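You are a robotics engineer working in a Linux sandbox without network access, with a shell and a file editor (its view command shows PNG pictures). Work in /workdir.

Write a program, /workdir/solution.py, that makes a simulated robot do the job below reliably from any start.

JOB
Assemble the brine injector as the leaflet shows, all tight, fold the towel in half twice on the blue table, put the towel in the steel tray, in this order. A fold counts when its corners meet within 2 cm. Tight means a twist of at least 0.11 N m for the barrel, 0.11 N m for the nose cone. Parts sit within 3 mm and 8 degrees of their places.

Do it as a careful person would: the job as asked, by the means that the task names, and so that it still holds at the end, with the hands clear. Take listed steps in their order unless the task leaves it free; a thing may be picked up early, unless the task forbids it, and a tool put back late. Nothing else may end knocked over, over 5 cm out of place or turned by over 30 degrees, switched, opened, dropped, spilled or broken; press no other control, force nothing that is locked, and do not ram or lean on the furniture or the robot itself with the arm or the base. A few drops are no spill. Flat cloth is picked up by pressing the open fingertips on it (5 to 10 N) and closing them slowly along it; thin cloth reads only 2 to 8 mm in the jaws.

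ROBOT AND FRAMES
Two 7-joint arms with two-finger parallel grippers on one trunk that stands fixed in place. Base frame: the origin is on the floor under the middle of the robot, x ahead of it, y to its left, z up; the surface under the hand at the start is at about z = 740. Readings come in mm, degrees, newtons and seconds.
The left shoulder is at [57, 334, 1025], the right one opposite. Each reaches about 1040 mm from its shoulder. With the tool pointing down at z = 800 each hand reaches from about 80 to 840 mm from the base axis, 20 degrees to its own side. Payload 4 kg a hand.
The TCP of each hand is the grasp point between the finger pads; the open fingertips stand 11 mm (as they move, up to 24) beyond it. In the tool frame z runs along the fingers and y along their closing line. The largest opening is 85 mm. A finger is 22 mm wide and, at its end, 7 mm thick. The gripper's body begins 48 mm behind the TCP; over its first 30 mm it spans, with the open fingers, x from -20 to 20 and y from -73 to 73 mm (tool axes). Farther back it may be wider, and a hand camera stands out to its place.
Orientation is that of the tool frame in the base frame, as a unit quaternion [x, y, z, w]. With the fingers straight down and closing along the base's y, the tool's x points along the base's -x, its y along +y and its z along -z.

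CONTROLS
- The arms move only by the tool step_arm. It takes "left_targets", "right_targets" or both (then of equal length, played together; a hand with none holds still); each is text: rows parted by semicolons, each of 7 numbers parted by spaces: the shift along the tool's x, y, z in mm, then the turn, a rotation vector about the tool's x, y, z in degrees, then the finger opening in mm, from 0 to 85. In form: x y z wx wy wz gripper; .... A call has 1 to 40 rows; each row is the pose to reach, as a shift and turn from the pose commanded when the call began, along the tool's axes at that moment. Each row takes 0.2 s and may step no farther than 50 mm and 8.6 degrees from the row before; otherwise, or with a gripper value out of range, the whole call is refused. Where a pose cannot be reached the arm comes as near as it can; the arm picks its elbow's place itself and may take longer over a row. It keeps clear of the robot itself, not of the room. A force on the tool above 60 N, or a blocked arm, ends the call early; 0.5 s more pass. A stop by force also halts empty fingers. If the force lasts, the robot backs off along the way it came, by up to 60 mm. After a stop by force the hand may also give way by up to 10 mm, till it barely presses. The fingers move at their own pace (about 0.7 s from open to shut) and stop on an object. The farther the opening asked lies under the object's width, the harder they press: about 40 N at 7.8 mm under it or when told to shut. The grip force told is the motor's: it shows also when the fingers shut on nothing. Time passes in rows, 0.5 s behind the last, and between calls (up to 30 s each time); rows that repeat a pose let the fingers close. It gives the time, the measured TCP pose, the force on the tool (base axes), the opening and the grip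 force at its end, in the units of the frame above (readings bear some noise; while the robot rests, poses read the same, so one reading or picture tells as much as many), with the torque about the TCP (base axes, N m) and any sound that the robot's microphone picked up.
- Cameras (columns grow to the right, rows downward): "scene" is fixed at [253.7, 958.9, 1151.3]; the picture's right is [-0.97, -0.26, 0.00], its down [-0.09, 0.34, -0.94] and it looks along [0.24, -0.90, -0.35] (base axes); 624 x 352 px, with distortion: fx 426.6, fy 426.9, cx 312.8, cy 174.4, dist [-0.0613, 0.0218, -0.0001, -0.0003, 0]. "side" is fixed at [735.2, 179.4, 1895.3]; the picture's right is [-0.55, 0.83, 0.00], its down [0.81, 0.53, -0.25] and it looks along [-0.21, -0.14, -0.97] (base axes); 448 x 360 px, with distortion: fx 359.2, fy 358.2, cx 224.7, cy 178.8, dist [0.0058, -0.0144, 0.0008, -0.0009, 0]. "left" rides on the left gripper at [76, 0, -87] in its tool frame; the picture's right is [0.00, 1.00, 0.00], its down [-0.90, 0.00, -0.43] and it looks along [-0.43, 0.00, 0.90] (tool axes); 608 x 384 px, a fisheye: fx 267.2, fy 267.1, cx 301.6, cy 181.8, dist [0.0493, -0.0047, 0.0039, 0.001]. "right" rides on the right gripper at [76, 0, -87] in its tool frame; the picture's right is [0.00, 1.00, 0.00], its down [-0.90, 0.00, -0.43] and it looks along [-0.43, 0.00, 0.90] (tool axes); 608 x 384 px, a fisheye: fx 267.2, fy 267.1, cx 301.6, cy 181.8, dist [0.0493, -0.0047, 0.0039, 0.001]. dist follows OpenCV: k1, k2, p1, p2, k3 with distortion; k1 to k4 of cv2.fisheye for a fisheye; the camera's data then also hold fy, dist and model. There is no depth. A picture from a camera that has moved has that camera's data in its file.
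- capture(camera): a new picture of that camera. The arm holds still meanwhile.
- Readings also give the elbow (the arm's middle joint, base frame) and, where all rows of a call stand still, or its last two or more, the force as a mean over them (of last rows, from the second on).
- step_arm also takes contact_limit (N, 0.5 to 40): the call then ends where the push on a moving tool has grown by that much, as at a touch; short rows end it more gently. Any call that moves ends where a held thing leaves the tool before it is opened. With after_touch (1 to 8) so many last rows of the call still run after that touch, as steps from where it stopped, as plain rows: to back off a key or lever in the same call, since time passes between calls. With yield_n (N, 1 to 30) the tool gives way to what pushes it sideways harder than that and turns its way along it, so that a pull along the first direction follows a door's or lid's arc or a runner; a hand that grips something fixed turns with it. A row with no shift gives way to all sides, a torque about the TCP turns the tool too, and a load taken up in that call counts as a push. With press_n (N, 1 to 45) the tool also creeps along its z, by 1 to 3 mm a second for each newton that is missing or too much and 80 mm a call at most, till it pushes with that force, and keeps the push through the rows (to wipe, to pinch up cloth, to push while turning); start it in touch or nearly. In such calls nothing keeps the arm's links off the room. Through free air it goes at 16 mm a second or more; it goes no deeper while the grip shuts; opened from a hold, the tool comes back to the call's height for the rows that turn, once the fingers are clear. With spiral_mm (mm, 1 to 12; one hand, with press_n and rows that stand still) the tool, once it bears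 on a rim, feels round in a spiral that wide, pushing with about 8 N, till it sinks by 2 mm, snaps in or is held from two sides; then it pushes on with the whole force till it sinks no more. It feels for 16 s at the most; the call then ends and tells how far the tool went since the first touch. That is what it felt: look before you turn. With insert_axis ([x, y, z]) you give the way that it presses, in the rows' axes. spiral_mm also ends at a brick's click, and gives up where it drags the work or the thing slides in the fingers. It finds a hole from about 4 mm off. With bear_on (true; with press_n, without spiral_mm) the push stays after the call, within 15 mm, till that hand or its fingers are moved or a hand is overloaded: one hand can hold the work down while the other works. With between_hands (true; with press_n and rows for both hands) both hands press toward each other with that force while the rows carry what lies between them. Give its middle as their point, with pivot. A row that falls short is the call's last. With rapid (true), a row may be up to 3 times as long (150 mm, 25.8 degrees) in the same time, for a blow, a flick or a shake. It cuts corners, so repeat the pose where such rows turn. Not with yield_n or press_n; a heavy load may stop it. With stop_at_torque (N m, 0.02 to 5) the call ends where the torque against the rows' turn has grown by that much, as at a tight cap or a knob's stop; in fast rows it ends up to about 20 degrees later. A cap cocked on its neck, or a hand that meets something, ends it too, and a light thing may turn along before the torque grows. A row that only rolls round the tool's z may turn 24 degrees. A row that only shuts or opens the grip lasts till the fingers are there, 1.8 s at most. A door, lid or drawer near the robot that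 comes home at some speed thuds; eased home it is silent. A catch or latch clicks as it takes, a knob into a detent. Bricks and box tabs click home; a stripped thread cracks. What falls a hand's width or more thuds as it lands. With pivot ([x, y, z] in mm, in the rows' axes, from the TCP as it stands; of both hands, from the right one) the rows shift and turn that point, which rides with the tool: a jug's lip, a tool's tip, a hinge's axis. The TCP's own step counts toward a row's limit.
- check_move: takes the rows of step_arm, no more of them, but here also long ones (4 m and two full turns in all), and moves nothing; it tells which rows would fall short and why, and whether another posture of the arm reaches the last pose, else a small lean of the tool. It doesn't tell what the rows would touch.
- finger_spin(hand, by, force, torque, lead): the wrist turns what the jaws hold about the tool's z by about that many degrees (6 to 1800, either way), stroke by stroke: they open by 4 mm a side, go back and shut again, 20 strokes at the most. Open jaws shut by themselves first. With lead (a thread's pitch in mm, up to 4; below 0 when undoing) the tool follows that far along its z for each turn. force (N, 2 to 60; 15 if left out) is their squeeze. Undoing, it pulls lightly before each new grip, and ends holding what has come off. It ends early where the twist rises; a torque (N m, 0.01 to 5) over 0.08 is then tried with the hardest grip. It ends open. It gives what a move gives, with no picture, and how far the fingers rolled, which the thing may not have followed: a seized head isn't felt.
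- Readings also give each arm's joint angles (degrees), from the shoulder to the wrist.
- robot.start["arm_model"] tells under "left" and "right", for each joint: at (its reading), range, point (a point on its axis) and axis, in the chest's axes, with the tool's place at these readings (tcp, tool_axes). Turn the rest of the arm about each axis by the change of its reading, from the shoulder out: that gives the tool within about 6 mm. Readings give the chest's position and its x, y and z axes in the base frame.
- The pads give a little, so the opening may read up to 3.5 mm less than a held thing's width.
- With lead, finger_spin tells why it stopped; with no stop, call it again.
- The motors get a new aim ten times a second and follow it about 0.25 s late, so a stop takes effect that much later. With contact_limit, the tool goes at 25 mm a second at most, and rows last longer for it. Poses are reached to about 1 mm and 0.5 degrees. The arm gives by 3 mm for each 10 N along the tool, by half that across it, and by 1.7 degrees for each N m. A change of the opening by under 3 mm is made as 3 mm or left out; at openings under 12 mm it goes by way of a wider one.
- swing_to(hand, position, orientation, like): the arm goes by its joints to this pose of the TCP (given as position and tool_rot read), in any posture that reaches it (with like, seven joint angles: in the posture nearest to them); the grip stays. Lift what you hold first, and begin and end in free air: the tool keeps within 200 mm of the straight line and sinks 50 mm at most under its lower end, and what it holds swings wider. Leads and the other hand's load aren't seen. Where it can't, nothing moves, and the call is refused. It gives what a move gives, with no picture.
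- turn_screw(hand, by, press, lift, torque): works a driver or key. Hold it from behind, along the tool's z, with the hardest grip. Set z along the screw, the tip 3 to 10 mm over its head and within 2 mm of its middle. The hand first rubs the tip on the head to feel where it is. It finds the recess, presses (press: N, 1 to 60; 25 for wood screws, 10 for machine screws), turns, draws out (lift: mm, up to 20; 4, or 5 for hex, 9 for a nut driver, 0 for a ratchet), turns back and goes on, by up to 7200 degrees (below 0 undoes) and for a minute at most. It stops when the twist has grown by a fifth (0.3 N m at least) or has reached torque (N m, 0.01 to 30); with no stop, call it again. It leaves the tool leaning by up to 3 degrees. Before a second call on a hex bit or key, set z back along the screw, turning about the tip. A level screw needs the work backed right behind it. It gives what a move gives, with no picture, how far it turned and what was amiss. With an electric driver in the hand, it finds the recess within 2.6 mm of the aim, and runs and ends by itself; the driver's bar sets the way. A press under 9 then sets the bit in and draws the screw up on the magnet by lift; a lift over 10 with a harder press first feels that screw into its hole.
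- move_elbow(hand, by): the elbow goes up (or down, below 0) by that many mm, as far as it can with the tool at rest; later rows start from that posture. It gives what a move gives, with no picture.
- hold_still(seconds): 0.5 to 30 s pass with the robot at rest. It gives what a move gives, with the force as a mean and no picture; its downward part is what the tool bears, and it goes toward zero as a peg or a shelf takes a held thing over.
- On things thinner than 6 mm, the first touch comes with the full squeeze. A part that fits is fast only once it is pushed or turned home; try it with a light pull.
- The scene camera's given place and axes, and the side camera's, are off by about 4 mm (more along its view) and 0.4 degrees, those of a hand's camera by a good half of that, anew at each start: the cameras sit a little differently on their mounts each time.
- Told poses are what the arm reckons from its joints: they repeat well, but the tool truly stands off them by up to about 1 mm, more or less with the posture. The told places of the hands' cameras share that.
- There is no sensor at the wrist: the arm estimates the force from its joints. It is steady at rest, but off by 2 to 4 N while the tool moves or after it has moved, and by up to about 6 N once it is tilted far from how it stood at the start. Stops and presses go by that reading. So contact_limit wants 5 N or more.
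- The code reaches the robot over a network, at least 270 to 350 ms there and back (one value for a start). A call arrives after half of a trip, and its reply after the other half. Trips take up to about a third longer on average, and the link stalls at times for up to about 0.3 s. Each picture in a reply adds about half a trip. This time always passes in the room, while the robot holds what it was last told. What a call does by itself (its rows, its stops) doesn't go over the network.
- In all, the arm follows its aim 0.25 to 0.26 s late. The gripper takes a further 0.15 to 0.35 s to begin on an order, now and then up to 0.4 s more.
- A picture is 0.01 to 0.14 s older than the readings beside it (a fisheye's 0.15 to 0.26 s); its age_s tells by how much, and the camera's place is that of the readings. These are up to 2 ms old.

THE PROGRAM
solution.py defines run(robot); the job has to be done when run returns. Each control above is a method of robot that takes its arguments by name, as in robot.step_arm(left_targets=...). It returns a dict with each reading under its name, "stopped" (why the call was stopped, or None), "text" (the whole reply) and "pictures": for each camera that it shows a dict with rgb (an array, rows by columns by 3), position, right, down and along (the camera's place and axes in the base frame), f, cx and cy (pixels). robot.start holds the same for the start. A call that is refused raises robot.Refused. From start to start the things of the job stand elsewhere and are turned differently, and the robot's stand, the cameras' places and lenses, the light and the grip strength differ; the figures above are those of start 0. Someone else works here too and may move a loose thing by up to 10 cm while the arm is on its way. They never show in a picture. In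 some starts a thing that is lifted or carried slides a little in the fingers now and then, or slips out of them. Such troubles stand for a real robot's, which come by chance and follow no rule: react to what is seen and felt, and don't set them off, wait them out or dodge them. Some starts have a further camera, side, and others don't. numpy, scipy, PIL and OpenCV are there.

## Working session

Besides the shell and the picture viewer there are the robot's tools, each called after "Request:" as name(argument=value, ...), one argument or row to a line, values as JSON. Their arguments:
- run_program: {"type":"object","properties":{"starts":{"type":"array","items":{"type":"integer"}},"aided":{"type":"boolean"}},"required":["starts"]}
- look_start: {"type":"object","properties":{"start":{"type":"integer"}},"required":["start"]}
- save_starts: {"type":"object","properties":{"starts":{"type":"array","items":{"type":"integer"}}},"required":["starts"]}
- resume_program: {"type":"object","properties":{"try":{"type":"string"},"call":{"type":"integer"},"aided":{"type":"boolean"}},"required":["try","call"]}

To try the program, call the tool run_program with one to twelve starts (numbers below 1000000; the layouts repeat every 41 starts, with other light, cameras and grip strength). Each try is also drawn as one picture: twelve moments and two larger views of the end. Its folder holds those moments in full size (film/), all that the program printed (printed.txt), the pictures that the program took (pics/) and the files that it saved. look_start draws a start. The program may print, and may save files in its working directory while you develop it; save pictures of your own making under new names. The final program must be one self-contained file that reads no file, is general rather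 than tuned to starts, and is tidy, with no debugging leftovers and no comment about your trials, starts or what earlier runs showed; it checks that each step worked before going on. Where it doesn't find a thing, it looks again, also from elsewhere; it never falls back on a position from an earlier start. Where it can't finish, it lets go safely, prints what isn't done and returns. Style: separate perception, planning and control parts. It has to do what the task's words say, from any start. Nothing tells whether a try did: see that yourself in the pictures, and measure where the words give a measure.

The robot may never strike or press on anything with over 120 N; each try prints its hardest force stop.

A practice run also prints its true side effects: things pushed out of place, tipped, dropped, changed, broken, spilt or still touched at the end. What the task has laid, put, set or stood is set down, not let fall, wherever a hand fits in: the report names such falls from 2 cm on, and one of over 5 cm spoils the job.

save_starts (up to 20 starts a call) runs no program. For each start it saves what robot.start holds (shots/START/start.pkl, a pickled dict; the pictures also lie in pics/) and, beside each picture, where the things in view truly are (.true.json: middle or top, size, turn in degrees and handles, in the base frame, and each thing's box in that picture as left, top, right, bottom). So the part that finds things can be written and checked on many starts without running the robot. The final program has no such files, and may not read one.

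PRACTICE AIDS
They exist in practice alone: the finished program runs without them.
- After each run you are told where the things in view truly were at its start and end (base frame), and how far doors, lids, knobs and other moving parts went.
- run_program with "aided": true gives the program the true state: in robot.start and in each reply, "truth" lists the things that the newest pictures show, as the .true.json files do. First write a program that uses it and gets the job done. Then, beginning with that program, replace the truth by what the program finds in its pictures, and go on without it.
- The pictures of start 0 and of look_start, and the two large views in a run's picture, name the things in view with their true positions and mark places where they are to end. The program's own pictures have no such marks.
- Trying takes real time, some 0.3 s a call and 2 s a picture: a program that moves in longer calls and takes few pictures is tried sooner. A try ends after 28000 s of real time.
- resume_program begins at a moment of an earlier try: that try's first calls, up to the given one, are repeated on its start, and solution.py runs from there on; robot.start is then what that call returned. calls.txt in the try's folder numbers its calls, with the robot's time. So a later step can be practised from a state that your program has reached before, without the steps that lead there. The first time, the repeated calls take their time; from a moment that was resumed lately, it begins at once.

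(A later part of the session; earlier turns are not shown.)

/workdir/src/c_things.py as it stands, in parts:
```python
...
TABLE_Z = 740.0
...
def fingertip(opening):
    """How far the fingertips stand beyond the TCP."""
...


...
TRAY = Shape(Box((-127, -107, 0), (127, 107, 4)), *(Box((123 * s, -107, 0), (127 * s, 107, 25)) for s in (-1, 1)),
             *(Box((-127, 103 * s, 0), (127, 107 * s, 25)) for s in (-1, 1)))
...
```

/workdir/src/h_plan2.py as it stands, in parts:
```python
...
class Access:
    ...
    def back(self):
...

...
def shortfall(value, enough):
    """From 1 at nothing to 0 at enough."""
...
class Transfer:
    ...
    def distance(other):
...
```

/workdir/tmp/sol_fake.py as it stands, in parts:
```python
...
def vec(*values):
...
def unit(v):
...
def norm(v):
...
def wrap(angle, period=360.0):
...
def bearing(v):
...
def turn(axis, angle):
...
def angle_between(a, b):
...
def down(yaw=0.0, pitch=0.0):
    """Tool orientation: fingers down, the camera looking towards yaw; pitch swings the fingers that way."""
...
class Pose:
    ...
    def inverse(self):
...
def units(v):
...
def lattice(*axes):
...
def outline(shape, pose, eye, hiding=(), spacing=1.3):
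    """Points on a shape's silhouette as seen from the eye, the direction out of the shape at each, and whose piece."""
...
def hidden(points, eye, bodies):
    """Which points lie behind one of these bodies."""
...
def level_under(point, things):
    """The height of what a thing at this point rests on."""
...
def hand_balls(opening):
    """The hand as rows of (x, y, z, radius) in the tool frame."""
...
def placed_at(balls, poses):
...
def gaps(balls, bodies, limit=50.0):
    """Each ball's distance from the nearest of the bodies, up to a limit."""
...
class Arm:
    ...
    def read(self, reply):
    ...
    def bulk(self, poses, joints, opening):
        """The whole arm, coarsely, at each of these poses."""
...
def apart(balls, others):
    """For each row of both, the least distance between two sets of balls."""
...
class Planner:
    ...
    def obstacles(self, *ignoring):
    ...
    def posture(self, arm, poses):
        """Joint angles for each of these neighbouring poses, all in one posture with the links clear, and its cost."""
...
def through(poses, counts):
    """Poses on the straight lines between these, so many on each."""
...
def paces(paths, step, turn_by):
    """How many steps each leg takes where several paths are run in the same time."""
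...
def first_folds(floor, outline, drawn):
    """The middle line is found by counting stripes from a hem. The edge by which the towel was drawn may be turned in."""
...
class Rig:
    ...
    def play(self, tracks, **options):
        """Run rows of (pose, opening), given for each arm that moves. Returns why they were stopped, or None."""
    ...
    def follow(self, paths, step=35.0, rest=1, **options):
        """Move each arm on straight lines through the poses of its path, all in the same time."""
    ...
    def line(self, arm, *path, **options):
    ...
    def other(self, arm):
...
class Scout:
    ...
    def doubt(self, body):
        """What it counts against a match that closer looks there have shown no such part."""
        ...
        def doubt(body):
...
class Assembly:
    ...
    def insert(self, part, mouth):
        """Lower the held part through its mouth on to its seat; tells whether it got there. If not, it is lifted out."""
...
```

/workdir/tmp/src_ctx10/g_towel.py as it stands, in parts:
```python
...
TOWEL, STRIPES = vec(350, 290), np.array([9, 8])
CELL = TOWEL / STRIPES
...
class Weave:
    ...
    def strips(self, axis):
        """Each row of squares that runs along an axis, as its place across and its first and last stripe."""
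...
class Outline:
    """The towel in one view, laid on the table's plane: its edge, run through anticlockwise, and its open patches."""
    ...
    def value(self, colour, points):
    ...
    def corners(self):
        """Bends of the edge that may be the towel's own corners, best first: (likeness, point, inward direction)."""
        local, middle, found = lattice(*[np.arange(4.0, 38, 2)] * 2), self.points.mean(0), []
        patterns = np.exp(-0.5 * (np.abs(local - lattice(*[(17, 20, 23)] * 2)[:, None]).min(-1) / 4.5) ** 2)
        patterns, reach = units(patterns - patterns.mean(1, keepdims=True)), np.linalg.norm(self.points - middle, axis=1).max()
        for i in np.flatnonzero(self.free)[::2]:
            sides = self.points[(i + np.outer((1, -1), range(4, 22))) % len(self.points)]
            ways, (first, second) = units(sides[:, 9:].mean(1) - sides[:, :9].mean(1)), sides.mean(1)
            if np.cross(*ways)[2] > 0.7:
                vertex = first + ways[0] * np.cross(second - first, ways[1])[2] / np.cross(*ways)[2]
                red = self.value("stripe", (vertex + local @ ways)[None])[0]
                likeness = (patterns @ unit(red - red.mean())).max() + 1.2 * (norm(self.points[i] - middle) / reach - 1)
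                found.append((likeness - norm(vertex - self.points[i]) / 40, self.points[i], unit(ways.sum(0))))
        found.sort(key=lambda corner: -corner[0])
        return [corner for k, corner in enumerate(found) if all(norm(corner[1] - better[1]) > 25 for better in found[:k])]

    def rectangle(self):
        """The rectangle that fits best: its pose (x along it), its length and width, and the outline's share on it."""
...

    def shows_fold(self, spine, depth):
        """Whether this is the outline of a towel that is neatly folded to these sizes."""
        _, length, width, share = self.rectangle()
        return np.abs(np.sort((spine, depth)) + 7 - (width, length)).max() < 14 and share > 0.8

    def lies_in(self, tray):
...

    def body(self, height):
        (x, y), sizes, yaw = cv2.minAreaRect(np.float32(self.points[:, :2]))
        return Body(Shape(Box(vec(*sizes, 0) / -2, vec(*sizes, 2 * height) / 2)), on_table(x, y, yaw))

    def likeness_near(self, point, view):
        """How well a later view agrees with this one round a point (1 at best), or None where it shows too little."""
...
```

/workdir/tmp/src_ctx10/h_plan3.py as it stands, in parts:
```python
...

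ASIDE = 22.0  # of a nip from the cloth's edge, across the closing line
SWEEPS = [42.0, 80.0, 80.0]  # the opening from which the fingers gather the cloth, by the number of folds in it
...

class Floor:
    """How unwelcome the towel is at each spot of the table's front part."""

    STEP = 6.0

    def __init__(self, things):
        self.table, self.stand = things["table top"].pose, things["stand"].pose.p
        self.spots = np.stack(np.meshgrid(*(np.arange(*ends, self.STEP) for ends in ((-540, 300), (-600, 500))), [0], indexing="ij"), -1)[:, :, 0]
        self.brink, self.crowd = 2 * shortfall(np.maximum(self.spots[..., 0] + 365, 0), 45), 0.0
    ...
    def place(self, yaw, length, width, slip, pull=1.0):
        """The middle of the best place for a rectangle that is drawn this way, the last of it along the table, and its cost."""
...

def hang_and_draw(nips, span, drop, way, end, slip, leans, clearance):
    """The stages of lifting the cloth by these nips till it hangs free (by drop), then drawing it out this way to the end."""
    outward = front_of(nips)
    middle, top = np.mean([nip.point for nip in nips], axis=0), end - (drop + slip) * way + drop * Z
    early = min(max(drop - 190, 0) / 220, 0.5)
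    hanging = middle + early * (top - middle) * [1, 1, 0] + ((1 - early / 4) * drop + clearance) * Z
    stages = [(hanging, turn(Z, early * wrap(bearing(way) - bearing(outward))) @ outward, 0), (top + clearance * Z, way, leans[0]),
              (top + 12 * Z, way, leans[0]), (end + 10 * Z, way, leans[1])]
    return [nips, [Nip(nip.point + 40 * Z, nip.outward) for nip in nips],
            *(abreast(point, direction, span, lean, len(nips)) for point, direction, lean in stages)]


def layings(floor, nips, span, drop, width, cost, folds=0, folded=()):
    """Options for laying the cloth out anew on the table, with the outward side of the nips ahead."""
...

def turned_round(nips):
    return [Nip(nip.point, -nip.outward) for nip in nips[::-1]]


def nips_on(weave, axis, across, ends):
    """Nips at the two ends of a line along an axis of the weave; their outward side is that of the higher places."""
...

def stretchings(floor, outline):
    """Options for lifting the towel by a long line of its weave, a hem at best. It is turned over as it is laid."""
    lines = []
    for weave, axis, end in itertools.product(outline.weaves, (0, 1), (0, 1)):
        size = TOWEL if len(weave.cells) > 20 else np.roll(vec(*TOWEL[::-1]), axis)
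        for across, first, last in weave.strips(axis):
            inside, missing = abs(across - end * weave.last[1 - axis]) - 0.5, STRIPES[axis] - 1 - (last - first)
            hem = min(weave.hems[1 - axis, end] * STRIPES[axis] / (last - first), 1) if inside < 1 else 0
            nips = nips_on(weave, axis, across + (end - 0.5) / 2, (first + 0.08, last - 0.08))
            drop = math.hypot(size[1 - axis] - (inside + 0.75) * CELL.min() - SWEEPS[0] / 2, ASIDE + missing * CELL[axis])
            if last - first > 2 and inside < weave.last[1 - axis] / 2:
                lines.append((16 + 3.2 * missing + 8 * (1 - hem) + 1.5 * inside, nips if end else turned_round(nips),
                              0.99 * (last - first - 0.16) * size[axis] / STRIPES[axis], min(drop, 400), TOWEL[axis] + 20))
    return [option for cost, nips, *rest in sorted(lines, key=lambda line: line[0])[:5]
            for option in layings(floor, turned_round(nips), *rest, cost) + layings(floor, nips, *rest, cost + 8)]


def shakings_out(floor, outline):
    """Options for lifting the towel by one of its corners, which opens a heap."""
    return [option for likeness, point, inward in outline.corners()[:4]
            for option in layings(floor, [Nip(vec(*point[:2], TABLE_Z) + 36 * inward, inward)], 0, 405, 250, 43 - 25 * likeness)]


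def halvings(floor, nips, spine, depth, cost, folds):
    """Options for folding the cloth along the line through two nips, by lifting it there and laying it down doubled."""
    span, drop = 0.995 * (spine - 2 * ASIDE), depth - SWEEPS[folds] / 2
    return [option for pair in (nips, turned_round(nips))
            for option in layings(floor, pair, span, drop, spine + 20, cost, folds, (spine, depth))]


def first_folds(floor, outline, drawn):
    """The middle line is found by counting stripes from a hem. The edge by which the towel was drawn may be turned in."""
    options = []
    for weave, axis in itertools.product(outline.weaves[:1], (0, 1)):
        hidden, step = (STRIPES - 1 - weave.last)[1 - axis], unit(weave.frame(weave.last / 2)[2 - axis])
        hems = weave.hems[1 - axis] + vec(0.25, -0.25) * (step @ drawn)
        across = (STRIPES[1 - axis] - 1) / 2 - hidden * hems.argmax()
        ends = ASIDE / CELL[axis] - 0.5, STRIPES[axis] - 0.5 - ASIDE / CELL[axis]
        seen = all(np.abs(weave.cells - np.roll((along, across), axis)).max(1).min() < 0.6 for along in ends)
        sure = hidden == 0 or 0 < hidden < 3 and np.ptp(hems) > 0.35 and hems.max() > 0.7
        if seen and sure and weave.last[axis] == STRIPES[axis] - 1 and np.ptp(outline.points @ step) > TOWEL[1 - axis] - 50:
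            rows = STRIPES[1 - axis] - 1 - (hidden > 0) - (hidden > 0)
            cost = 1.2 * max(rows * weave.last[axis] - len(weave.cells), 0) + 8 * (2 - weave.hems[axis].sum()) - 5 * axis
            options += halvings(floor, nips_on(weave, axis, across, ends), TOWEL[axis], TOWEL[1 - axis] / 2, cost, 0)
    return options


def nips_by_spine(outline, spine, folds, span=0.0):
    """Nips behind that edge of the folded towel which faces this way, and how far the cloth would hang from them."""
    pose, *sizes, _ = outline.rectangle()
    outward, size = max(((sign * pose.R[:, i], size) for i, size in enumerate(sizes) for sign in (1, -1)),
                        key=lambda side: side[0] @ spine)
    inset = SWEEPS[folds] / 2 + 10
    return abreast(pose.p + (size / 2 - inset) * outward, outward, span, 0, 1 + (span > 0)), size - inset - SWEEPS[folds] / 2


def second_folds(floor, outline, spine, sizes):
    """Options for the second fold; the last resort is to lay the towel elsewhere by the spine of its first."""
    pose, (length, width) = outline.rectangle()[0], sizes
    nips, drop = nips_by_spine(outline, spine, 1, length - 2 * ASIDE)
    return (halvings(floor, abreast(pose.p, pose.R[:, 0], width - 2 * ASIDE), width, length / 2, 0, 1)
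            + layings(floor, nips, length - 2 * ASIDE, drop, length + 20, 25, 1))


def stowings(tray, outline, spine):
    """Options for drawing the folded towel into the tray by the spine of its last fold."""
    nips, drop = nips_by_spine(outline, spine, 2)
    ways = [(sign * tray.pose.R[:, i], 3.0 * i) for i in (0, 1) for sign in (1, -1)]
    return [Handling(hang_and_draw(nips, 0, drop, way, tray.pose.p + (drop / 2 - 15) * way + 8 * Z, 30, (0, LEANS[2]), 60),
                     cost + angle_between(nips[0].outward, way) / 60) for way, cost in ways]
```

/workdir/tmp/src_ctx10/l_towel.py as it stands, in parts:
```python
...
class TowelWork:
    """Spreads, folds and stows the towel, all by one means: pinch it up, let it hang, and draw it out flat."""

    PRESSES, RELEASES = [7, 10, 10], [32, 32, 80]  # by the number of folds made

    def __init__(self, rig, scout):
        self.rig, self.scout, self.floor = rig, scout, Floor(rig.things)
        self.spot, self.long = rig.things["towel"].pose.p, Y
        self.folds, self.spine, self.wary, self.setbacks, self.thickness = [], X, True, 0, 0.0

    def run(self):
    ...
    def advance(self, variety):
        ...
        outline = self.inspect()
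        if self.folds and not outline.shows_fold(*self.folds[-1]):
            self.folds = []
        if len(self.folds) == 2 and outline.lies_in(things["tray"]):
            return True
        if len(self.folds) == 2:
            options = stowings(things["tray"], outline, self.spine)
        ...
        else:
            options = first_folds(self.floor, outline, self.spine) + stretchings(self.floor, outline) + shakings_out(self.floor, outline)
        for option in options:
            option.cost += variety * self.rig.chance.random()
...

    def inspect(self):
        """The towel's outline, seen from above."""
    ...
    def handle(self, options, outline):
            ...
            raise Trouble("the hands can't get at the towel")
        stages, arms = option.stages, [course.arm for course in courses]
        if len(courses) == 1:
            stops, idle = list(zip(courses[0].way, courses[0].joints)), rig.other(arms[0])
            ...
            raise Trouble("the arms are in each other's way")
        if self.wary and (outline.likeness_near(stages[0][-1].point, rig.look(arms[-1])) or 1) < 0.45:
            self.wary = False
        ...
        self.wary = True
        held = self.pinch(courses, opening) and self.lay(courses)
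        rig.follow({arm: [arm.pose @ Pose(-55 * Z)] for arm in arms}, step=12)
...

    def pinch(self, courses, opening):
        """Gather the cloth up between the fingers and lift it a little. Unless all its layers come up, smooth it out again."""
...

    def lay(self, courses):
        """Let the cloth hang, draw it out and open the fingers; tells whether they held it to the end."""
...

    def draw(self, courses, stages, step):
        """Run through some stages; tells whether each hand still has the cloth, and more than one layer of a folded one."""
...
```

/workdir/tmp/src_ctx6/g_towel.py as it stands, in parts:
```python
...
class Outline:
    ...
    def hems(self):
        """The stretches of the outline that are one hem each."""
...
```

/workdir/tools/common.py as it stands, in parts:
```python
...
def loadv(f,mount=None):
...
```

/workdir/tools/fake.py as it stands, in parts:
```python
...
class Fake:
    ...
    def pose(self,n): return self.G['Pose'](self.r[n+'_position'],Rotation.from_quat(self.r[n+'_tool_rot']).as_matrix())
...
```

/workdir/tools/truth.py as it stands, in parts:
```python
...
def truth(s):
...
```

```bash
cd /workdir && cp -r src tmp/src_013 && python - <<'EOF'
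import re
p='src/h_plan3.py'; s=open(p).read()
old=s[s.index('ASIDE = 22.0'):s.index('class Floor:')]
new='''ASIDE = 18.0  # of a nip from the cloth's edge, across the closing line
SWEEPS = [42.0, 80.0, 80.0]  # the opening from which the fingers gather the cloth, by the number of folds in it
LEANS = [0.0, 20.0, 20.0]  # of the hand as it lays the gathered cloth down
GLIDE = 0.35  # the slope on which the hanging cloth is brought down, so that its end trails from the first touch
WIDEST = 325.0  # how far apart two corners are pulled at most


@dataclasses.dataclass
class Nip:
    """Where the fingertips hold the cloth. They close along the outward direction; the hand leans that way."""

    point: np.ndarray
    outward: np.ndarray
    lean: float = 0.0

    def tool(self, side, pitch):
        R = turn(np.cross(Z, self.outward), self.lean) @ down(bearing(self.outward) + 90 * side, pitch)
        return Pose(self.point - fingertip(0) * R[:, 2] + 11 * abs(math.sin(math.radians(pitch))) * Z, R)

    def shifted(self, shift):
        return Nip(self.point + shift, self.outward)


def front_of(nips):
    return nips[0].outward if len(nips) == 1 else unit(np.cross(nips[1].point - nips[0].point, Z))


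def abreast(middle, outward, span, lean=0.0, count=2):
    """Nips side by side, from the right to the left of the outward direction."""
    return [Nip(middle + k * span * np.cross(Z, outward), outward, lean) for k in ((-0.5, 0.5) if count == 2 else (0,))]


@dataclasses.dataclass
class Hang:
    """How the cloth hangs from its nips: their span, and its drop below them, give or take the doubt."""

    span: float
    drop: float
    doubt: float = 12.0
    slack: bool = False  # the span is the most that it can be; the true one has to be felt

    @classmethod
    def by_corners(cls, span):
        return cls(span, float(np.interp(span, (150, 240, 300, WIDEST), (335, 309, 249, 235))), 22)


@dataclasses.dataclass
class Handling:
    """Lifting the cloth by some nips till it hangs free, then drawing it out one way, and a little along the table, to an end."""

    nips: list
    hang: Hang
    way: np.ndarray
    end: np.ndarray
    slip: float
    leans: tuple
    clearance: float
    cost: float = 0.0
    folded: tuple = ()  # if it makes a fold: the length of the spine, and the depth from there to the open edge

    def stages(self):
        """The nips over the cloth, on it, lifted, with it hanging, carried over, round the first touch, and at the end."""
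        nips, way, (span, drop, doubt, slack) = self.nips, self.way, dataclasses.astuple(self.hang)
        outward, middle, gap = front_of(nips), np.mean([nip.point for nip in nips], axis=0), norm(nips[0].point - nips[-1].point)
        touch, glide = self.end - (drop + self.slip) * way + drop * Z, way / GLIDE - Z
        top, early = touch - doubt * glide, min(max(drop - 190, 0) / 220, 0.5)
        hanging = middle + early * (top - middle) * [1, 1, 0] + ((1 - early / 4) * drop + self.clearance) * Z
        later = [(top + max(self.clearance - doubt, 1) * Z, self.leans[0]), (top, self.leans[0]),
                 (touch + (doubt + 8) * glide, self.leans[0]), (self.end + 10 * Z, self.leans[1])]
        return [[nip.shifted(70 * Z + unit(nip.point - middle) * max(90 - gap / 2, 0)) for nip in nips], nips,
                [nip.shifted(40 * Z) for nip in nips],
                abreast(hanging, turn(Z, early * wrap(bearing(way) - bearing(outward))) @ outward,
                        np.clip(gap - 15, 140, 215) if slack else span, 0, len(nips)),
                *(abreast(point, way, span, lean, len(nips)) for point, lean in later)]


@dataclasses.dataclass
class Course:
    """One hand's share in handling the cloth: a pose for each stage, and one drawn back."""

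    arm: Arm
    stance: tuple
    poses: list
    way: list  # the same in shorter steps, each with its joint angles and the room that the arm takes up
    joints: np.ndarray
    cost: float
    bulk: np.ndarray


def courses_for(planner, arm, nips, opening, counts):
    """The ways in which one arm can take these nips, stage by stage."""
    courses, rise = [], level_under(nips[1].point, planner.things) - TABLE_Z
    nips = [nips[0], nips[1].shifted((rise + 6 * (rise > 0)) * Z), *nips[2:]]
    for side, pitch in itertools.product((1, -1), (0, 14, -14, 26)):
        poses = [nip.tool(side, pitch) for nip in nips]
        poses.append(poses[-1] @ Pose(-55 * Z))
        way = [poses[0], *through(poses, counts)]
        joints, strain = planner.posture(arm, way)
        if joints is None:
            continue
        balls = [placed_at(hand_balls(width), part) for width, part in ((opening, way[:counts[0] + 1]), (20, way[counts[0]:]))]
        room = min(gaps(b, planner.obstacles("table", "towel"), 25).min() for b in balls)
        if room > 5:
            cost = strain + abs(pitch) / 14 + 4 * shortfall(room, 25) + np.abs(joints[0] - arm.joints).max() / 150
            courses.append(Course(arm, (side, pitch), poses, way, joints, cost, arm.bulk(way, joints, 20)))
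    return courses


def plan_handling(planner, options, opening):
    """The cheapest of these handlings that the arms can do, and its courses, one for each nip."""
    best, least, patience = (None, None), np.inf, 10
    for option in sorted(options, key=lambda option: option.cost):
        patience -= least < np.inf
        if option.cost >= least - 2 or not patience:
            break
        hands = list(zip(*option.stages()))
        counts = [*paces([[nip.tool(1, 0) for nip in nips] for nips in hands], 60, 20), 1]
        for arms in itertools.permutations(planner.arms, len(hands)):
            for courses in itertools.product(*(courses_for(planner, *pair, opening, counts) for pair in zip(arms, hands))):
                total = option.cost + sum(course.cost for course in courses)
                if total < least and len(courses) == 2:
                    room = apart(courses[0].bulk, courses[1].bulk).min()
                    total += 4 * shortfall(room, 45) if room > 12 else np.inf
                if total < least:
                    best, least = (option, courses), total
    return best


'''
s=s.replace(old,new)
old=s[s.index('def hang_and_draw'):s.index('def turned_round')]
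new='''def layings(floor, nips, hang, width, cost, folds=0, folded=()):
    """Options for laying the cloth out anew on the table, with the outward side of the nips ahead."""
    options, length = [], 20 * round((hang.drop + SWEEPS[folds]) / 20)
    for way, (extra, stint) in itertools.product(map(heading, range(0, 360, 30)), ((40, 0), (15, 1.5))):
        slip = (hang.doubt + 8) * (1 / GLIDE - 1) + extra
        middle, crowding = floor.place(bearing(way), length, width, slip + hang.doubt)
        end = middle + way * (hang.drop / 2 - SWEEPS[folds] / 5)
        for lean in (0, 30, 55)[:1 + (hang.drop > 200) + (hang.drop > 300)]:
            option = Handling(nips, hang, way, end, slip, (lean, LEANS[folds]), 20 if hang.drop > 380 else 35, 0, folded)
            track = np.array([[nip.point for nip in stage] for stage in option.stages()[1:]])
            nearness = shortfall(np.linalg.norm((np.linspace(track[:-1], track[1:], 5) - floor.stand)[..., :2], axis=-1).min() - 60, 80)
            askew = abs(way[0] * way[1]) * (8 if len(nips) > 1 and hang.drop > 200 else 2)
            option.cost = cost + crowding + askew + (angle_between(front_of(nips), way) + lean) / 60 + 10 * nearness + stint
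            options.append(option)
    return options


'''
s=s.replace(old,new)
old=s[s.index('def stretchings'):s.index('def first_folds')]
new='''def stretchings(floor, outline):
    """Options for lifting the towel by a long line of its weave, a hem at best. It is turned over as it is laid."""
    lines = []
    for weave, axis, end in itertools.product(outline.weaves, (0, 1), (0, 1)):
        size = TOWEL if len(weave.cells) > 20 else np.roll(vec(*TOWEL[::-1]), axis)
        for across, first, last in weave.strips(axis):
            inside, missing = abs(across - end * weave.last[1 - axis]) - 0.5, STRIPES[axis] - 1 - (last - first)
            hem = min(weave.hems[1 - axis, end] * STRIPES[axis] / (last - first), 1) if inside < 1 else 0
            nips = nips_on(weave, axis, across + (end - 0.5) / 2, (first + 0.08, last - 0.08))
            drop = math.hypot(size[1 - axis] - (inside + 0.75) * CELL.min() - taken_up(0), ASIDE + missing * CELL[axis])
            hang = Hang(0.99 * (last - first - 0.16) * size[axis] / STRIPES[axis], min(drop, 400), 18)
            if last - first > 2 and inside < weave.last[1 - axis] / 2:
                lines.append((16 + 4.5 * missing + 8 * (1 - hem) + 1.5 * inside, nips if end else turned_round(nips), hang, TOWEL[axis] + 20))
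    return [option for cost, nips, *rest in sorted(lines, key=lambda line: line[0])[:3]
            for option in layings(floor, turned_round(nips), *rest, cost + TURN[0]) + layings(floor, nips, *rest, cost + TURN[1])]


def shakings_out(floor, outline, last):
    """Options for lifting the towel by one of its corners or by two. Where it was last held, a corner may lie hidden."""
    def held_last(nip):
        return any(norm((nip.point - other.point)[:2]) < 55 for other in last)

    corners = [(trust, Nip(vec(*point[:2], TABLE_Z) + 36 * inward, inward)) for trust, point, inward in outline.corners()[:5]]
    distances = np.linalg.norm(outline.points - outline.points.mean(0), axis=1)
    options = [option for trust, nip in corners[:3] for option in layings(
        floor, [nip] if TURN[1] else turned_round([nip]), Hang(0, 403, 20), 250, 49 - 14 * trust + 6 * held_last(nip)
        - 10 * (norm(nip.point - outline.points.mean(0)) + 36) / distances.max())]
    corners += [(0.65, nip) for nip in last if outline.value("cloth", nip.point[None, None]) > 0.5]
    pairs = []
    for (first_trust, first), (second_trust, second) in itertools.combinations(corners, 2):
        gap, front = norm(first.point - second.point), front_of([first, second])
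        if 105 < gap < 320 and not (held_last(first) and held_last(second)):
            nips = [Nip(nip.point, nip.outward * (1 if nip.outward @ front > 0 else -1)) for nip in (first, second)]
            pairs.append((57 - 20 * (first_trust + second_trust) + max(gap - 220, 0) / 12, nips))
    slack = dataclasses.replace(Hang.by_corners(240), span=WIDEST, slack=True)
    return options + [option for cost, nips in sorted(pairs, key=lambda pair: pair[0])[:3]
                      for pair in (nips, turned_round(nips)) for option in layings(floor, pair, slack, 360, cost)]


def taken_up(folds):
    """How much cloth on each side of a nip is gathered between the fingers."""
    return SWEEPS[folds] / 2 - 5


def halvings(floor, nips, spine, depth, cost, folds):
    """Options for folding the cloth along the line through two nips, by lifting it there and laying it down doubled."""
    hang = Hang(0.995 * (spine - 2 * ASIDE), depth - taken_up(folds))
    return [option for pair in (nips, turned_round(nips)) for option in layings(floor, pair, hang, spine + 20, cost, folds, (spine, depth))]


'''
s=s.replace(old,new)
s=s.replace('size - inset - SWEEPS[folds] / 2','size - inset - taken_up(folds)')
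s=s.replace('layings(floor, nips, length - 2 * ASIDE, drop, length + 20, 25, 1))','layings(floor, nips, Hang(length - 2 * ASIDE, drop), length + 20, 25, 1))')
old=s[s.index('    return [Handling(hang_and_draw(nips, 0'):]
new='''    return [Handling(nips, Hang(0, drop, 10), way, tray.pose.p + (drop / 2 - 15) * way + 4 * Z, 35, (0, LEANS[2]), 60,
                     cost + angle_between(nips[0].outward, way) / 60) for way, cost in ways]
'''
s=s.replace(old,new)
s=s.replace('WIDEST = 325.0','TURN = [0, 8]\nWIDEST = 325.0')
open(p,'w').write(s)

p='src/g_towel.py'; s=open(p).read()
s=s.replace('''best first: (likeness, point, inward direction)."""
        local, middle, found = lattice(*[np.arange(4.0, 38, 2)] * 2), self.points.mean(0), []''','''best first: (the chance of that, point, inward direction)."""
        local, found = lattice(*[np.arange(4.0, 38, 2)] * 2), []''')
s=s.replace('''        patterns, reach = units(patterns - patterns.mean(1, keepdims=True)), np.linalg.norm(self.points - middle, axis=1).max()
''','''        patterns = units(patterns - patterns.mean(1, keepdims=True))
''')
s=s.replace('''                likeness = (patterns @ unit(red - red.mean())).max() + 1.2 * (norm(self.points[i] - middle) / reach - 1)
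                found.append((likeness - norm(vertex - self.points[i]) / 40, self.points[i], unit(ways.sum(0))))
''','''                likeness = (patterns @ unit(red - red.mean())).max() - norm(vertex - self.points[i]) / 40
                found.append((np.interp(likeness, (-1, 0.5, 0.65, 0.85, 1), (0, 0.2, 0.68, 0.96, 1)), self.points[i], unit(ways.sum(0))))
''')
open(p,'w').write(s)
EOF
grep -n "def sample" -A8 src/*.py; grep -n "def fingertip" -A5 src/*.py; grep -n "^TRAY" -A3 src/c_things.py; cat src/c_things.py
```

```text
src/c_shapes.py:24:    def samples(self, step):
src/c_shapes.py-25-        return lattice(*(spaced(low, high, step) for low, high in zip(self.low, self.high)))
src/c_shapes.py-26-
src/c_shapes.py-27-
src/c_shapes.py-28-class Lathe:
src/c_shapes.py-29-    """A convex solid of revolution about z, given by (radius, height) rings."""
src/c_shapes.py-30-
src/c_shapes.py-31-    CIRCLE = np.array([heading(a) for a in np.arange(0, 360, 7.5)])
src/c_shapes.py-32-
--
src/c_shapes.py:45:    def samples(self, step):
src/c_shapes.py-46-        return np.concatenate([self.at + np.interp(z, self.heights, self.radii) * self.CIRCLE[::6] + z * Z
src/c_shapes.py-47-                               for z in spaced(self.heights[0], self.heights[-1], step)])
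src/c_shapes.py-48-
src/c_shapes.py-49-
src/c_shapes.py-50-class Heap:
src/c_shapes.py-51-    """A convex solid that tapers upwards from a level outline."""
src/c_shapes.py-52-
src/c_shapes.py-53-    colour = None
--
src/c_shapes.py:76:    def samples(self, step=10.0):
src/c_shapes.py-77-        return np.concatenate([piece.samples(step) for piece in self.pieces])
src/c_shapes.py-78-
src/c_shapes.py-79-
src/c_shapes.py-80-class Body:
src/c_shapes.py-81-    """A shape at a pose. With play (three mm, three degrees, in the axes of frame) a fit may correct the pose."""
src/c_shapes.py-82-
src/c_shapes.py-83-    def __init__(self, shape, pose, play=(0,) * 6, frame=None, colour=None):
src/c_shapes.py-84-        self.shape, self.pose, self.colour = shape, pose, colour
--
src/e_fit.py:62:def sample(image, pixels):
src/e_fit.py-63-    pixels = pixels.astype(np.float32)
src/e_fit.py-64-    return cv2.remap(image, pixels[..., 0], pixels[..., 1], cv2.INTER_LINEAR, borderMode=cv2.BORDER_REPLICATE)
src/e_fit.py-65-
src/e_fit.py-66-
src/e_fit.py-67-class Sighting:
src/e_fit.py-68-    """A body in a view. The view's pose may be corrected through a mount."""
src/e_fit.py-69-
src/e_fit.py-70-    STEP = 0.5
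src/c_things.py:11:def fingertip(opening):
src/c_things.py-12-    """How far the fingertips stand beyond the TCP."""
src/c_things.py-13-    return math.sqrt(57.15 ** 2 - (opening / 2 - 5.4) ** 2) - 32.5
src/c_things.py-14-
src/c_things.py-15-
src/c_things.py-16-def hand_shape(opening):
40:TRAY = Shape(Box((-127, -107, 0), (127, 107, 4)), *(Box((123 * s, -107, 0), (127 * s, 107, 25)) for s in (-1, 1)),
41-             *(Box((-127, 103 * s, 0), (127, 107 * s, 25)) for s in (-1, 1)))
42-LEAFLET_LEAN = turn(Y, -63)
43-LEAFLET = Shape(Box((0, -212, -4), (298, 212, 2)))


# ---------------------------------------------------------------------------
# The hand and the things of the job. Parts are given upright, as assembled, with z = 0 at their lower end.
# ---------------------------------------------------------------------------

TABLE_Z = 740.0
CAMERA = Pose(vec(76, 0, -87), turn(Y, -25.73) @ turn(Z, 90))


def fingertip(opening):
    """How far the fingertips stand beyond the TCP."""
    return math.sqrt(57.15 ** 2 - (opening / 2 - 5.4) ** 2) - 32.5


def hand_shape(opening):
    """The parts of a hand that can hide things from a camera."""
    half, tip = opening / 2, fingertip(opening)
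    sides = [box for s in (-1, 1) for box in (
        Box((-11.5, s * half, tip - 38), (11.5, s * (half + 7.5), tip + 0.5)),
        Box((-9.5, s * half, tip - 38), (9.5, s * (half + 13), tip - 6)),
        Box((-19, s * half, tip - 62), (19, s * (half + 34), tip - 35)))]
    return Shape(*sides, Box((-20, -45, -100), (20, 45, -47)), Lathe((45, -310), (40, -100)),
                 Box((62, -20, -118), (100, 20, -92)))


def on_table(x, y, yaw=0.0):
    return Pose(vec(x, y, TABLE_Z), turn(Z, yaw))


TABLE = Body(Shape(Box((-1500, -1500, -200), (1500, 1500, 0))), on_table(0, 0))
TABLE_TOP = Shape(Box((-350, -625, -1), (350, 625, 0)))
PLATE = Shape(Box((-70, -55, 0), (40, 55, 12)))
FORKS = Shape(*(Box((8.6 * i, 22 * j, 12), (16.1 * i, 42 * j, 82.5)) for i in (-1, 1) for j in (-1, 1)),
              *(Box((-8.6, 29 * j, 12), (8.6, 42 * j, 22)) for j in (-1, 1)), Lathe((3.2, 12), (3.2, 20), at=(-52, 0)))
STAND = Shape(*PLATE.pieces, *FORKS.pieces)
BOARD = Shape(Box((-155, -60, 0), (155, 60, 10)))
BOARD_PEGS = Shape(*(Lathe((2.8, 10), (2.8, top), at=at) for at, top in (((0, -33), 19), ((0, 33), 31), ((-60, 33), 23))),
                   *(Box((125 + 9 * s, -28, 10), (125 + 14 * s, 28, 18)) for s in (-1, 1)))
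TRAY = Shape(Box((-127, -107, 0), (127, 107, 4)), *(Box((123 * s, -107, 0), (127 * s, 107, 25)) for s in (-1, 1)),
             *(Box((-127, 103 * s, 0), (127, 107 * s, 25)) for s in (-1, 1)))
LEAFLET_LEAN = turn(Y, -63)
LEAFLET = Shape(Box((0, -212, -4), (298, 212, 2)))


@dataclasses.dataclass(frozen=True)
class Grip:
    """A stretch along a part's z that the pads may hold."""

    low: float
    high: float
    width: float
    azimuths: tuple = (0,)  # of the closing line, from the part's y
    wing: float = 0.0  # how far out along the part's y it lies
    cost: float = 0.0


@dataclasses.dataclass(eq=False)
class Part:
    name: str
    colour: str
    pieces: tuple
    grips: tuple
    seat: float  # height of its lower end over the table, once assembled
    entry: float  # the same, where it first meets what takes it
    bearer: str  # the thing that takes it
    joint: str = "loose"  # or "push", "screw"
    place: float = 0.0  # along the stand's x
    slide: float = 0.0  # the last of its way, where no hand fits in
    bore: float = 0.0  # radius of a blind hole in the lower end
    either_way_up: bool = False  # as far as can be seen
    ends_known: bool = False  # set once it has been felt which end of such a part is which
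    probes: tuple = ()  # where to try it, along the stand's x and y, if it catches; others feel round in a spiral
    wings: bool = False  # it has a side, along its y, that has to line up with the forks
    holder: tuple = ()  # where the drying board has a holder for it
    least_score: float = 0.42  # of a match that counts as seeing it
    sheer: bool = False  # one sees through it, so that a single view says little

    def __post_init__(self):
        self.shape = Shape(*self.pieces)
        self.depth = self.entry - self.seat - self.slide

    def at(self, pose, play=(0,) * 6, frame=None):
        return Body(self.shape, pose, play, frame, self.colour)


PLUNGER = Part("plunger", "black", (Box((-8, -28, 0), (8, 28, 16)), Lathe((4, 16), (4, 119), colour="steel")),
               (Grip(70, 119, 8, tuple(range(0, 360, 30))),), 12, 83, "stand", wings=True, holder=(125, 0), least_score=0.27,
               probes=tuple((0, side * shift) for shift in (0.9, 1.8, 2.7) for side in (-1, 1)))
COLLAR = Part("dose collar", "purple", (Lathe((10.5, 0), (10.5, 14)),),
              (Grip(0, 14, 21),), 28, 131, "plunger", slide=26, either_way_up=True)
SPRING = Part("return spring", "steel", (Lathe((6.3, 0), (6.3, 28)),),
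              (Grip(0, 28, 13.5),), 42, 131, "plunger", slide=5, either_way_up=True, least_score=0.3, sheer=True,
              probes=tuple(reach * heading(angle)[:2] for reach in (1.6, 3) for angle in (90, 270, 30, 210, 150, 330)))
CAP = Part("winged cap", "red", (Lathe((18, 0), (18, 7)), Lathe((13.3, 7), (13.3, 15)),
                                 Box((-7.5, 18, 0), (7.5, 40, 15)), Box((-7.5, -18, 0), (7.5, -40, 15))),
           (Grip(0, 7, 36, (60, 90, 120, 240, 270, 300)), *(Grip(0, 15, 15, (90, 270), wing, 4) for wing in (31, -31)),
            Grip(0, 15, 80, (0, 180), cost=12)), 70, 131, "plunger", wings=True)
PISTON = Part("piston", "yellow", (Lathe((13, 0), (13, 16.5), (10, 19)),),
              (Grip(0, 16.5, 26),), 119, 131, "plunger", "push", bore=4)
BARREL = Part("barrel", "steel", (Lathe((16.5, 0), (16.5, 80)),),
              (Grip(0, 80, 33),), 77, 138, "piston", "screw", either_way_up=True, least_score=0.18)
CONE = Part("nose cone", "green", (Lathe((20.5, 0), (20.5, 15.5), (4.5, 23)), Lathe((3.6, 23), (3.6, 32))),
            (Grip(0, 15.5, 41),), 145, 157, "barrel", "screw")
NEEDLE = Part("needle", "brass", (Lathe((7, 0), (7, 17.5), (3, 20)), Lathe((1.9, 20), (1.9, 62), colour="steel")),
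              (Grip(0, 17.5, 14),), 168, 177, "nose cone", "push", holder=(60, -33))
GUARD = Part("needle guard", "orange", (Lathe((7, 0), (7, 51.5), (6, 53)),),
             (Grip(0, 51.5, 14),), 183, 231, "needle", "push", bore=4)
NOZZLE = Part("wide nozzle", "black", (Lathe((7.5, 0), (7.5, 20)), Lathe((3.5, 20), (3.5, 40))),
              (Grip(0, 20, 15), Grip(23, 40, 7, cost=4)), 12, 20, "stand", "push", place=-52)
PARTS = (PLUNGER, COLLAR, SPRING, CAP, PISTON, BARREL, CONE, NEEDLE, GUARD, NOZZLE)
PART_NAMED = {part.name: part for part in PARTS}
```

```bash
cd /workdir && python - <<'EOF'
p='src/l_towel.py'; s=open(p).read()
s=s.replace('''    PRESSES, RELEASES = [7, 10, 10], [32, 32, 80]  # by the number of folds made
''','''    PRESSES, RELEASES, SMOOTH = [7, 10, 10], [32, 32, 80], [None, None, None]  # by the number of folds made
''')
s=s.replace('''        self.folds, self.spine, self.wary, self.setbacks, self.thickness = [], X, True, 0, 0.0
''','''        self.folds, self.spine, self.last, self.wary, self.setbacks, self.thickness = [], X, [], True, 0, 0.0
''')
s=s.replace('''        if self.folds and not outline.shows_fold(*self.folds[-1]):
            self.folds = []
        if len(self.folds) == 2 and outline.lies_in(things["tray"]):
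            return True
''','''        stowed = len(self.folds) == 2 and outline.share_in(things["tray"]) > 0.5
        if self.folds and not outline.shows_fold(*self.folds[-1], 45 * stowed):
            self.folds = []
        if len(self.folds) == 2 and outline.share_in(things["tray"]) > 0.97:
            return True
''')
s=s.replace('''            options = first_folds(self.floor, outline, self.spine) + stretchings(self.floor, outline) + shakings_out(self.floor, outline)
''','''            options = (first_folds(self.floor, outline, self.spine) + stretchings(self.floor, outline)
                       + shakings_out(self.floor, outline, self.last))
''')
s=s.replace('''        stages, arms = option.stages, [course.arm for course in courses]
''','''        arms = [course.arm for course in courses]
''')
s=s.replace('outline.likeness_near(stages[0][-1].point,','outline.likeness_near(option.nips[-1].point,')
old=s[s.index('        held = self.pinch(courses, opening) and'):s.index('    def pinch(')]
new='''        held = self.pinch(courses, opening) and self.lay(option, courses)
        rig.follow({arm: [arm.pose @ Pose(-55 * Z)] for arm in arms}, step=12)
        self.setbacks, self.last = 0 if held else self.setbacks + 1, []
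        if held:
            self.spine, self.spot = option.way, vec(*option.end[:2], TABLE_Z) - (option.hang.drop / 2 - 15) * option.way
            self.long = self.spine if option.hang.drop > option.hang.span + 20 else np.cross(Z, self.spine)
            self.last = abreast(option.end - 10 * option.way, option.way, option.hang.span, 0, len(arms))
        return option if held else None

'''
s=s.replace(old,new)
old=s[s.index('    def lay(self'):s.index('    def draw(')]
new='''    def lay(self, option, courses):
        """Let the cloth hang, draw it out and open the fingers; tells whether they held it to the end."""
        rig, arms = self.rig, [course.arm for course in courses]
        held = not option.hang.slack or self.draw(courses, slice(3, 4), 25) and self.tauten(option, courses)
        held = held and self.draw(courses, slice(3 + option.hang.by_feel, 5), 25) and self.draw(courses, slice(5, -1), 18)
        if not held:
            rig.follow({arm: [arm.pose.shifted((TABLE_Z + 45 - arm.pose.p[2]) * Z)] for arm in arms}, step=20, contact_limit=8)
        share = self.SMOOTH[len(self.folds)]
        if held and share is not None:
            sweep = SWEEPS[len(self.folds)]
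            rig.play({arm: [(arm.aim.shifted((fingertip(width) - fingertip(0) - 9) * Z + share * width * option.way), width)
                            for width in (*[0] * 7, *np.linspace(0, sweep, round(sweep / 6) + 1))] for arm in arms}, press_n=5)
        else:
            rig.play({arm: [(arm.aim, width) for width in range(16, self.RELEASES[len(self.folds)] + 1, 16)] for arm in arms})
        return held

    def tauten(self, option, courses):
        """Move the hands apart till the cloth is taut between them, and fit the rest of their courses to that span."""
        def line():
            first, second = (course.arm.pose @ (fingertip(0) * Z) for course in courses)
            return second - first

        shift = (WIDEST - norm(line())) / 2 * unit(line() * [1, 1, 0])
        self.rig.follow({c.arm: [c.arm.aim.shifted(sign * shift)] for c, sign in zip(courses, (-1, 1))}, step=4, rest=0, contact_limit=6)
        option.hang = Hang.by_corners(norm(line()) - 6)
        for course, nips in zip(courses, zip(*option.stages())):
            course.poses[3:-1] = [nip.tool(*course.stance) for nip in nips[3:]]
        return min(course.arm.width for course in courses) > 0.9

'''
new=new.replace('''        held = not option.hang.slack or self.draw(courses, slice(3, 4), 25) and self.tauten(option, courses)
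        held = held and self.draw(courses, slice(3 + option.hang.by_feel, 5), 25) and self.draw(courses, slice(5, -1), 18)
''','''        held = not option.hang.slack or self.draw(courses, slice(3, 4), 25) and self.tauten(option, courses)
        held = held and self.draw(courses, slice(3, 5), 25) and self.draw(courses, slice(5, -1), 18)
''')
s=s.replace(old,new)
open(p,'w').write(s)
p='src/g_towel.py'; s=open(p).read()
old=s[s.index('    def shows_fold'):s.index('    def body(self, height)')]
new='''    def shows_fold(self, spine, depth, rucked=0.0):
        """Whether this is the outline of a towel that is neatly folded to these sizes, bar some depth that is rucked up."""
        pose, length, width, share = self.rectangle()
        corners = pose @ (lattice((-0.5, 0.5), (-0.5, 0.5), [0]) * (length, width, 0))
        blunt = spatial.distance.cdist(corners[:, :2], self.points[:, :2]).min(1).max()
        misfits = np.abs(np.sort(lattice([spine], depth - np.linspace(0, rucked, 5))) + 7 - (width, length)).max(1)
        return misfits.min() < 14 and share > 0.8 and blunt < 17 + rucked / 3

    def share_in(self, tray):
        return (np.abs(tray.pose.inverse() @ self.points) < TRAY.vertices.max(0) + 3).all(1).mean()

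'''
s=s.replace(old,new)
open(p,'w').write(s)
EOF
cat > tmp/bl.py <<'EOF'
import sys; sys.path.insert(0,'tools')
from common import *
import glob
for run in (11,13):
  for d in sorted(glob.glob('runs/%03d_start*'%run)):
    for f in sorted(glob.glob(d+'/v*inspect[12].pkl')):
        v=loadv(f); t=v.truth.get('towel')
        if not t: continue
        o=Outline(v,v.things,np.array(t['centre']))
        if not o.area: continue
        pose,l,w,sh=o.rectangle(); c=pose@(lattice((-0.5,0.5),(-0.5,0.5),[0])*(l,w,0))
        C=np.array(t['own_corners'])
        print(f[5:],'%.0f %.0f %.2f'%(l,w,sh),spatial.distance.cdist(c[:,:2],o.points[:,:2]).min(1).round(),sorted(int(norm(a-b)) for a,b in itertools.combinations(C,2)))
EOF
tools/build.sh; sed -n 1,60p tools/common.py; python tmp/bl.py
```

```text
3030 solution.py
import sys,glob,pickle,json,os,time
sys.path.insert(0,'/workdir/src'); sys.path.insert(0,'/workdir/tools')
for _f in sorted(glob.glob('/workdir/src/*.py')): exec(compile(open(_f).read(),_f,'exec'))
from mont import mont
from truth import truth,starts
np.set_printoptions(precision=2,suppress=True,linewidth=170)
I=Pose(np.zeros(3))
def tool(v,n): return Pose(v.state[n+'_position'],Rotation.from_quat(v.state[n+'_tool_rot']).as_matrix())
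def loadv(f,mount=None):
    d=pickle.load(open(f,'rb')); cam=os.path.basename(f).split('_')[1]
    v=View(d['pic'],d.get('table',{}).get(cam)); v.state=d['state']; v.data=d; v.file=f; v.cam=cam; v.told=v.pose
    v.truth={{'steel tray':'tray'}.get(t['name'],t['name']):t for t in d.get('truth') or []}
    if mount is None and 'mounts' in d: mount=Pose(*d['mounts'][cam])
    if mount is not None: v.pose=v.pose@mount
    v.hiding=[Body(hand_shape(v.state[n+'_gripper_width']),tool(v,n)) for n in('left','right')]
    return v
def files(run,s,tag='*',cam='*'): return sorted(glob.glob('/workdir/runs/%03d_start%d/v*_%s_%s.pkl'%(run,s,cam,tag.replace(' ','-'))))
def runstarts(run): return sorted(int(d.split('start')[1]) for d in glob.glob('/workdir/runs/%03d_start*'%run))
def start_views(s,run=None):
    st=pickle.load(open(f'/workdir/shots/{s}/start.pkl' if run is None else '/workdir/runs/%03d_start%d/start.pkl'%(run,s),'rb'))
    class Rb: start=st
    rig=Rig(Rb)
    return rig,[rig.view(a,st['pictures'][a.name]) for a in rig.arms]
def rectify(v,origin,ax,ay,w,h,s):
    gx,gy=np.meshgrid(np.arange(int(w*s))/s,np.arange(int(h*s))/s)
    P=origin+gx[...,None]*ax+gy[...,None]*ay
    uv=v.project(P).astype(np.float32)
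    return cv2.remap(v.rgb,uv[...,0],uv[...,1],cv2.INTER_LANCZOS4)
def save(f,rgb): cv2.imwrite(f,np.ascontiguousarray(rgb[:,:,::-1]))
def grid(im,s,x0,y0,step=20):
    im=np.ascontiguousarray(im)
    for x in range(int(np.ceil(x0/step))*step,int(x0+im.shape[1]/s),step):
        cv2.line(im,(int((x-x0)*s),0),(int((x-x0)*s),im.shape[0]),(0,255,0),1); cv2.putText(im,str(x),(int((x-x0)*s)+2,10),0,0.4,(255,255,0))
    for y in range(int(np.ceil(y0/step))*step,int(y0+im.shape[0]/s),step):
        cv2.line(im,(0,int((y-y0)*s)),(im.shape[1],int((y-y0)*s)),(0,255,0),1); cv2.putText(im,str(y),(2,int((y-y0)*s)-2),0,0.4,(255,255,0))
    return im
def gam(im,g=0.6): return (255*(im/255.)**g).astype(np.uint8)
def label(im,t,y=12):
    im=np.ascontiguousarray(im); cv2.putText(im,str(t),(2,y),0,0.45,(0,0,0),3); cv2.putText(im,str(t),(2,y),0,0.45,(0,255,255),1); return im
def crop(v,p,half,size,g=0.75):
    """BGR crop round a 3D point, half = mm"""
    c=v.project(p); h=half*v.focal[0]/norm(p-v.pose.p)
    gx,gy=np.meshgrid(*[np.linspace(-h,h,size)]*2)
    return np.ascontiguousarray(gam(cv2.remap(v.rgb,np.float32(gx+c[0]),np.float32(gy+c[1]),cv2.INTER_CUBIC),g)[:,:,::-1])
def draw(v,bodies,p,half,size,g=0.75):
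    im=crop(v,p,half,size,g); c=v.project(p); h=half*v.focal[0]/norm(p-v.pose.p)
    for b in bodies:
        pts,_,_=outline(b.shape,b.pose,v.pose.p,(),half/25)
        for q in (v.project(pts)-c+h)*(size-1)/(2*h):
            x,y=q.round().astype(int)
            if 0<=x<size and 0<=y<size: im[y:y+2,x:x+2]=(0,255,0)
    return im
def overlay(s,scale=4,pad=14,size=None):
    pts=s.project(s.body.pose@s.local)
    if len(pts)==0: return np.zeros((50,50,3),np.uint8)
    lo=np.maximum(pts.min(0)-pad,0).astype(int); hi=(pts.max(0)+pad).astype(int)
    crop=gam(s.view.rgb,0.75)[lo[1]:hi[1],lo[0]:hi[0],::-1]
    if size: scale=size/max(crop.shape[:2])
    im=cv2.resize(crop,None,fx=scale,fy=scale,interpolation=cv2.INTER_CUBIC)
    for p,e,t in zip(pts,s.edges,s.trust):Traceback (most recent call last):
  File "/workdir/tmp/bl.py", line 9, in <module>
    o=Outline(v,v.things,np.array(t['centre']))
                ^^^^^^^^
AttributeError: 'View' object has no attribute 'things'
```

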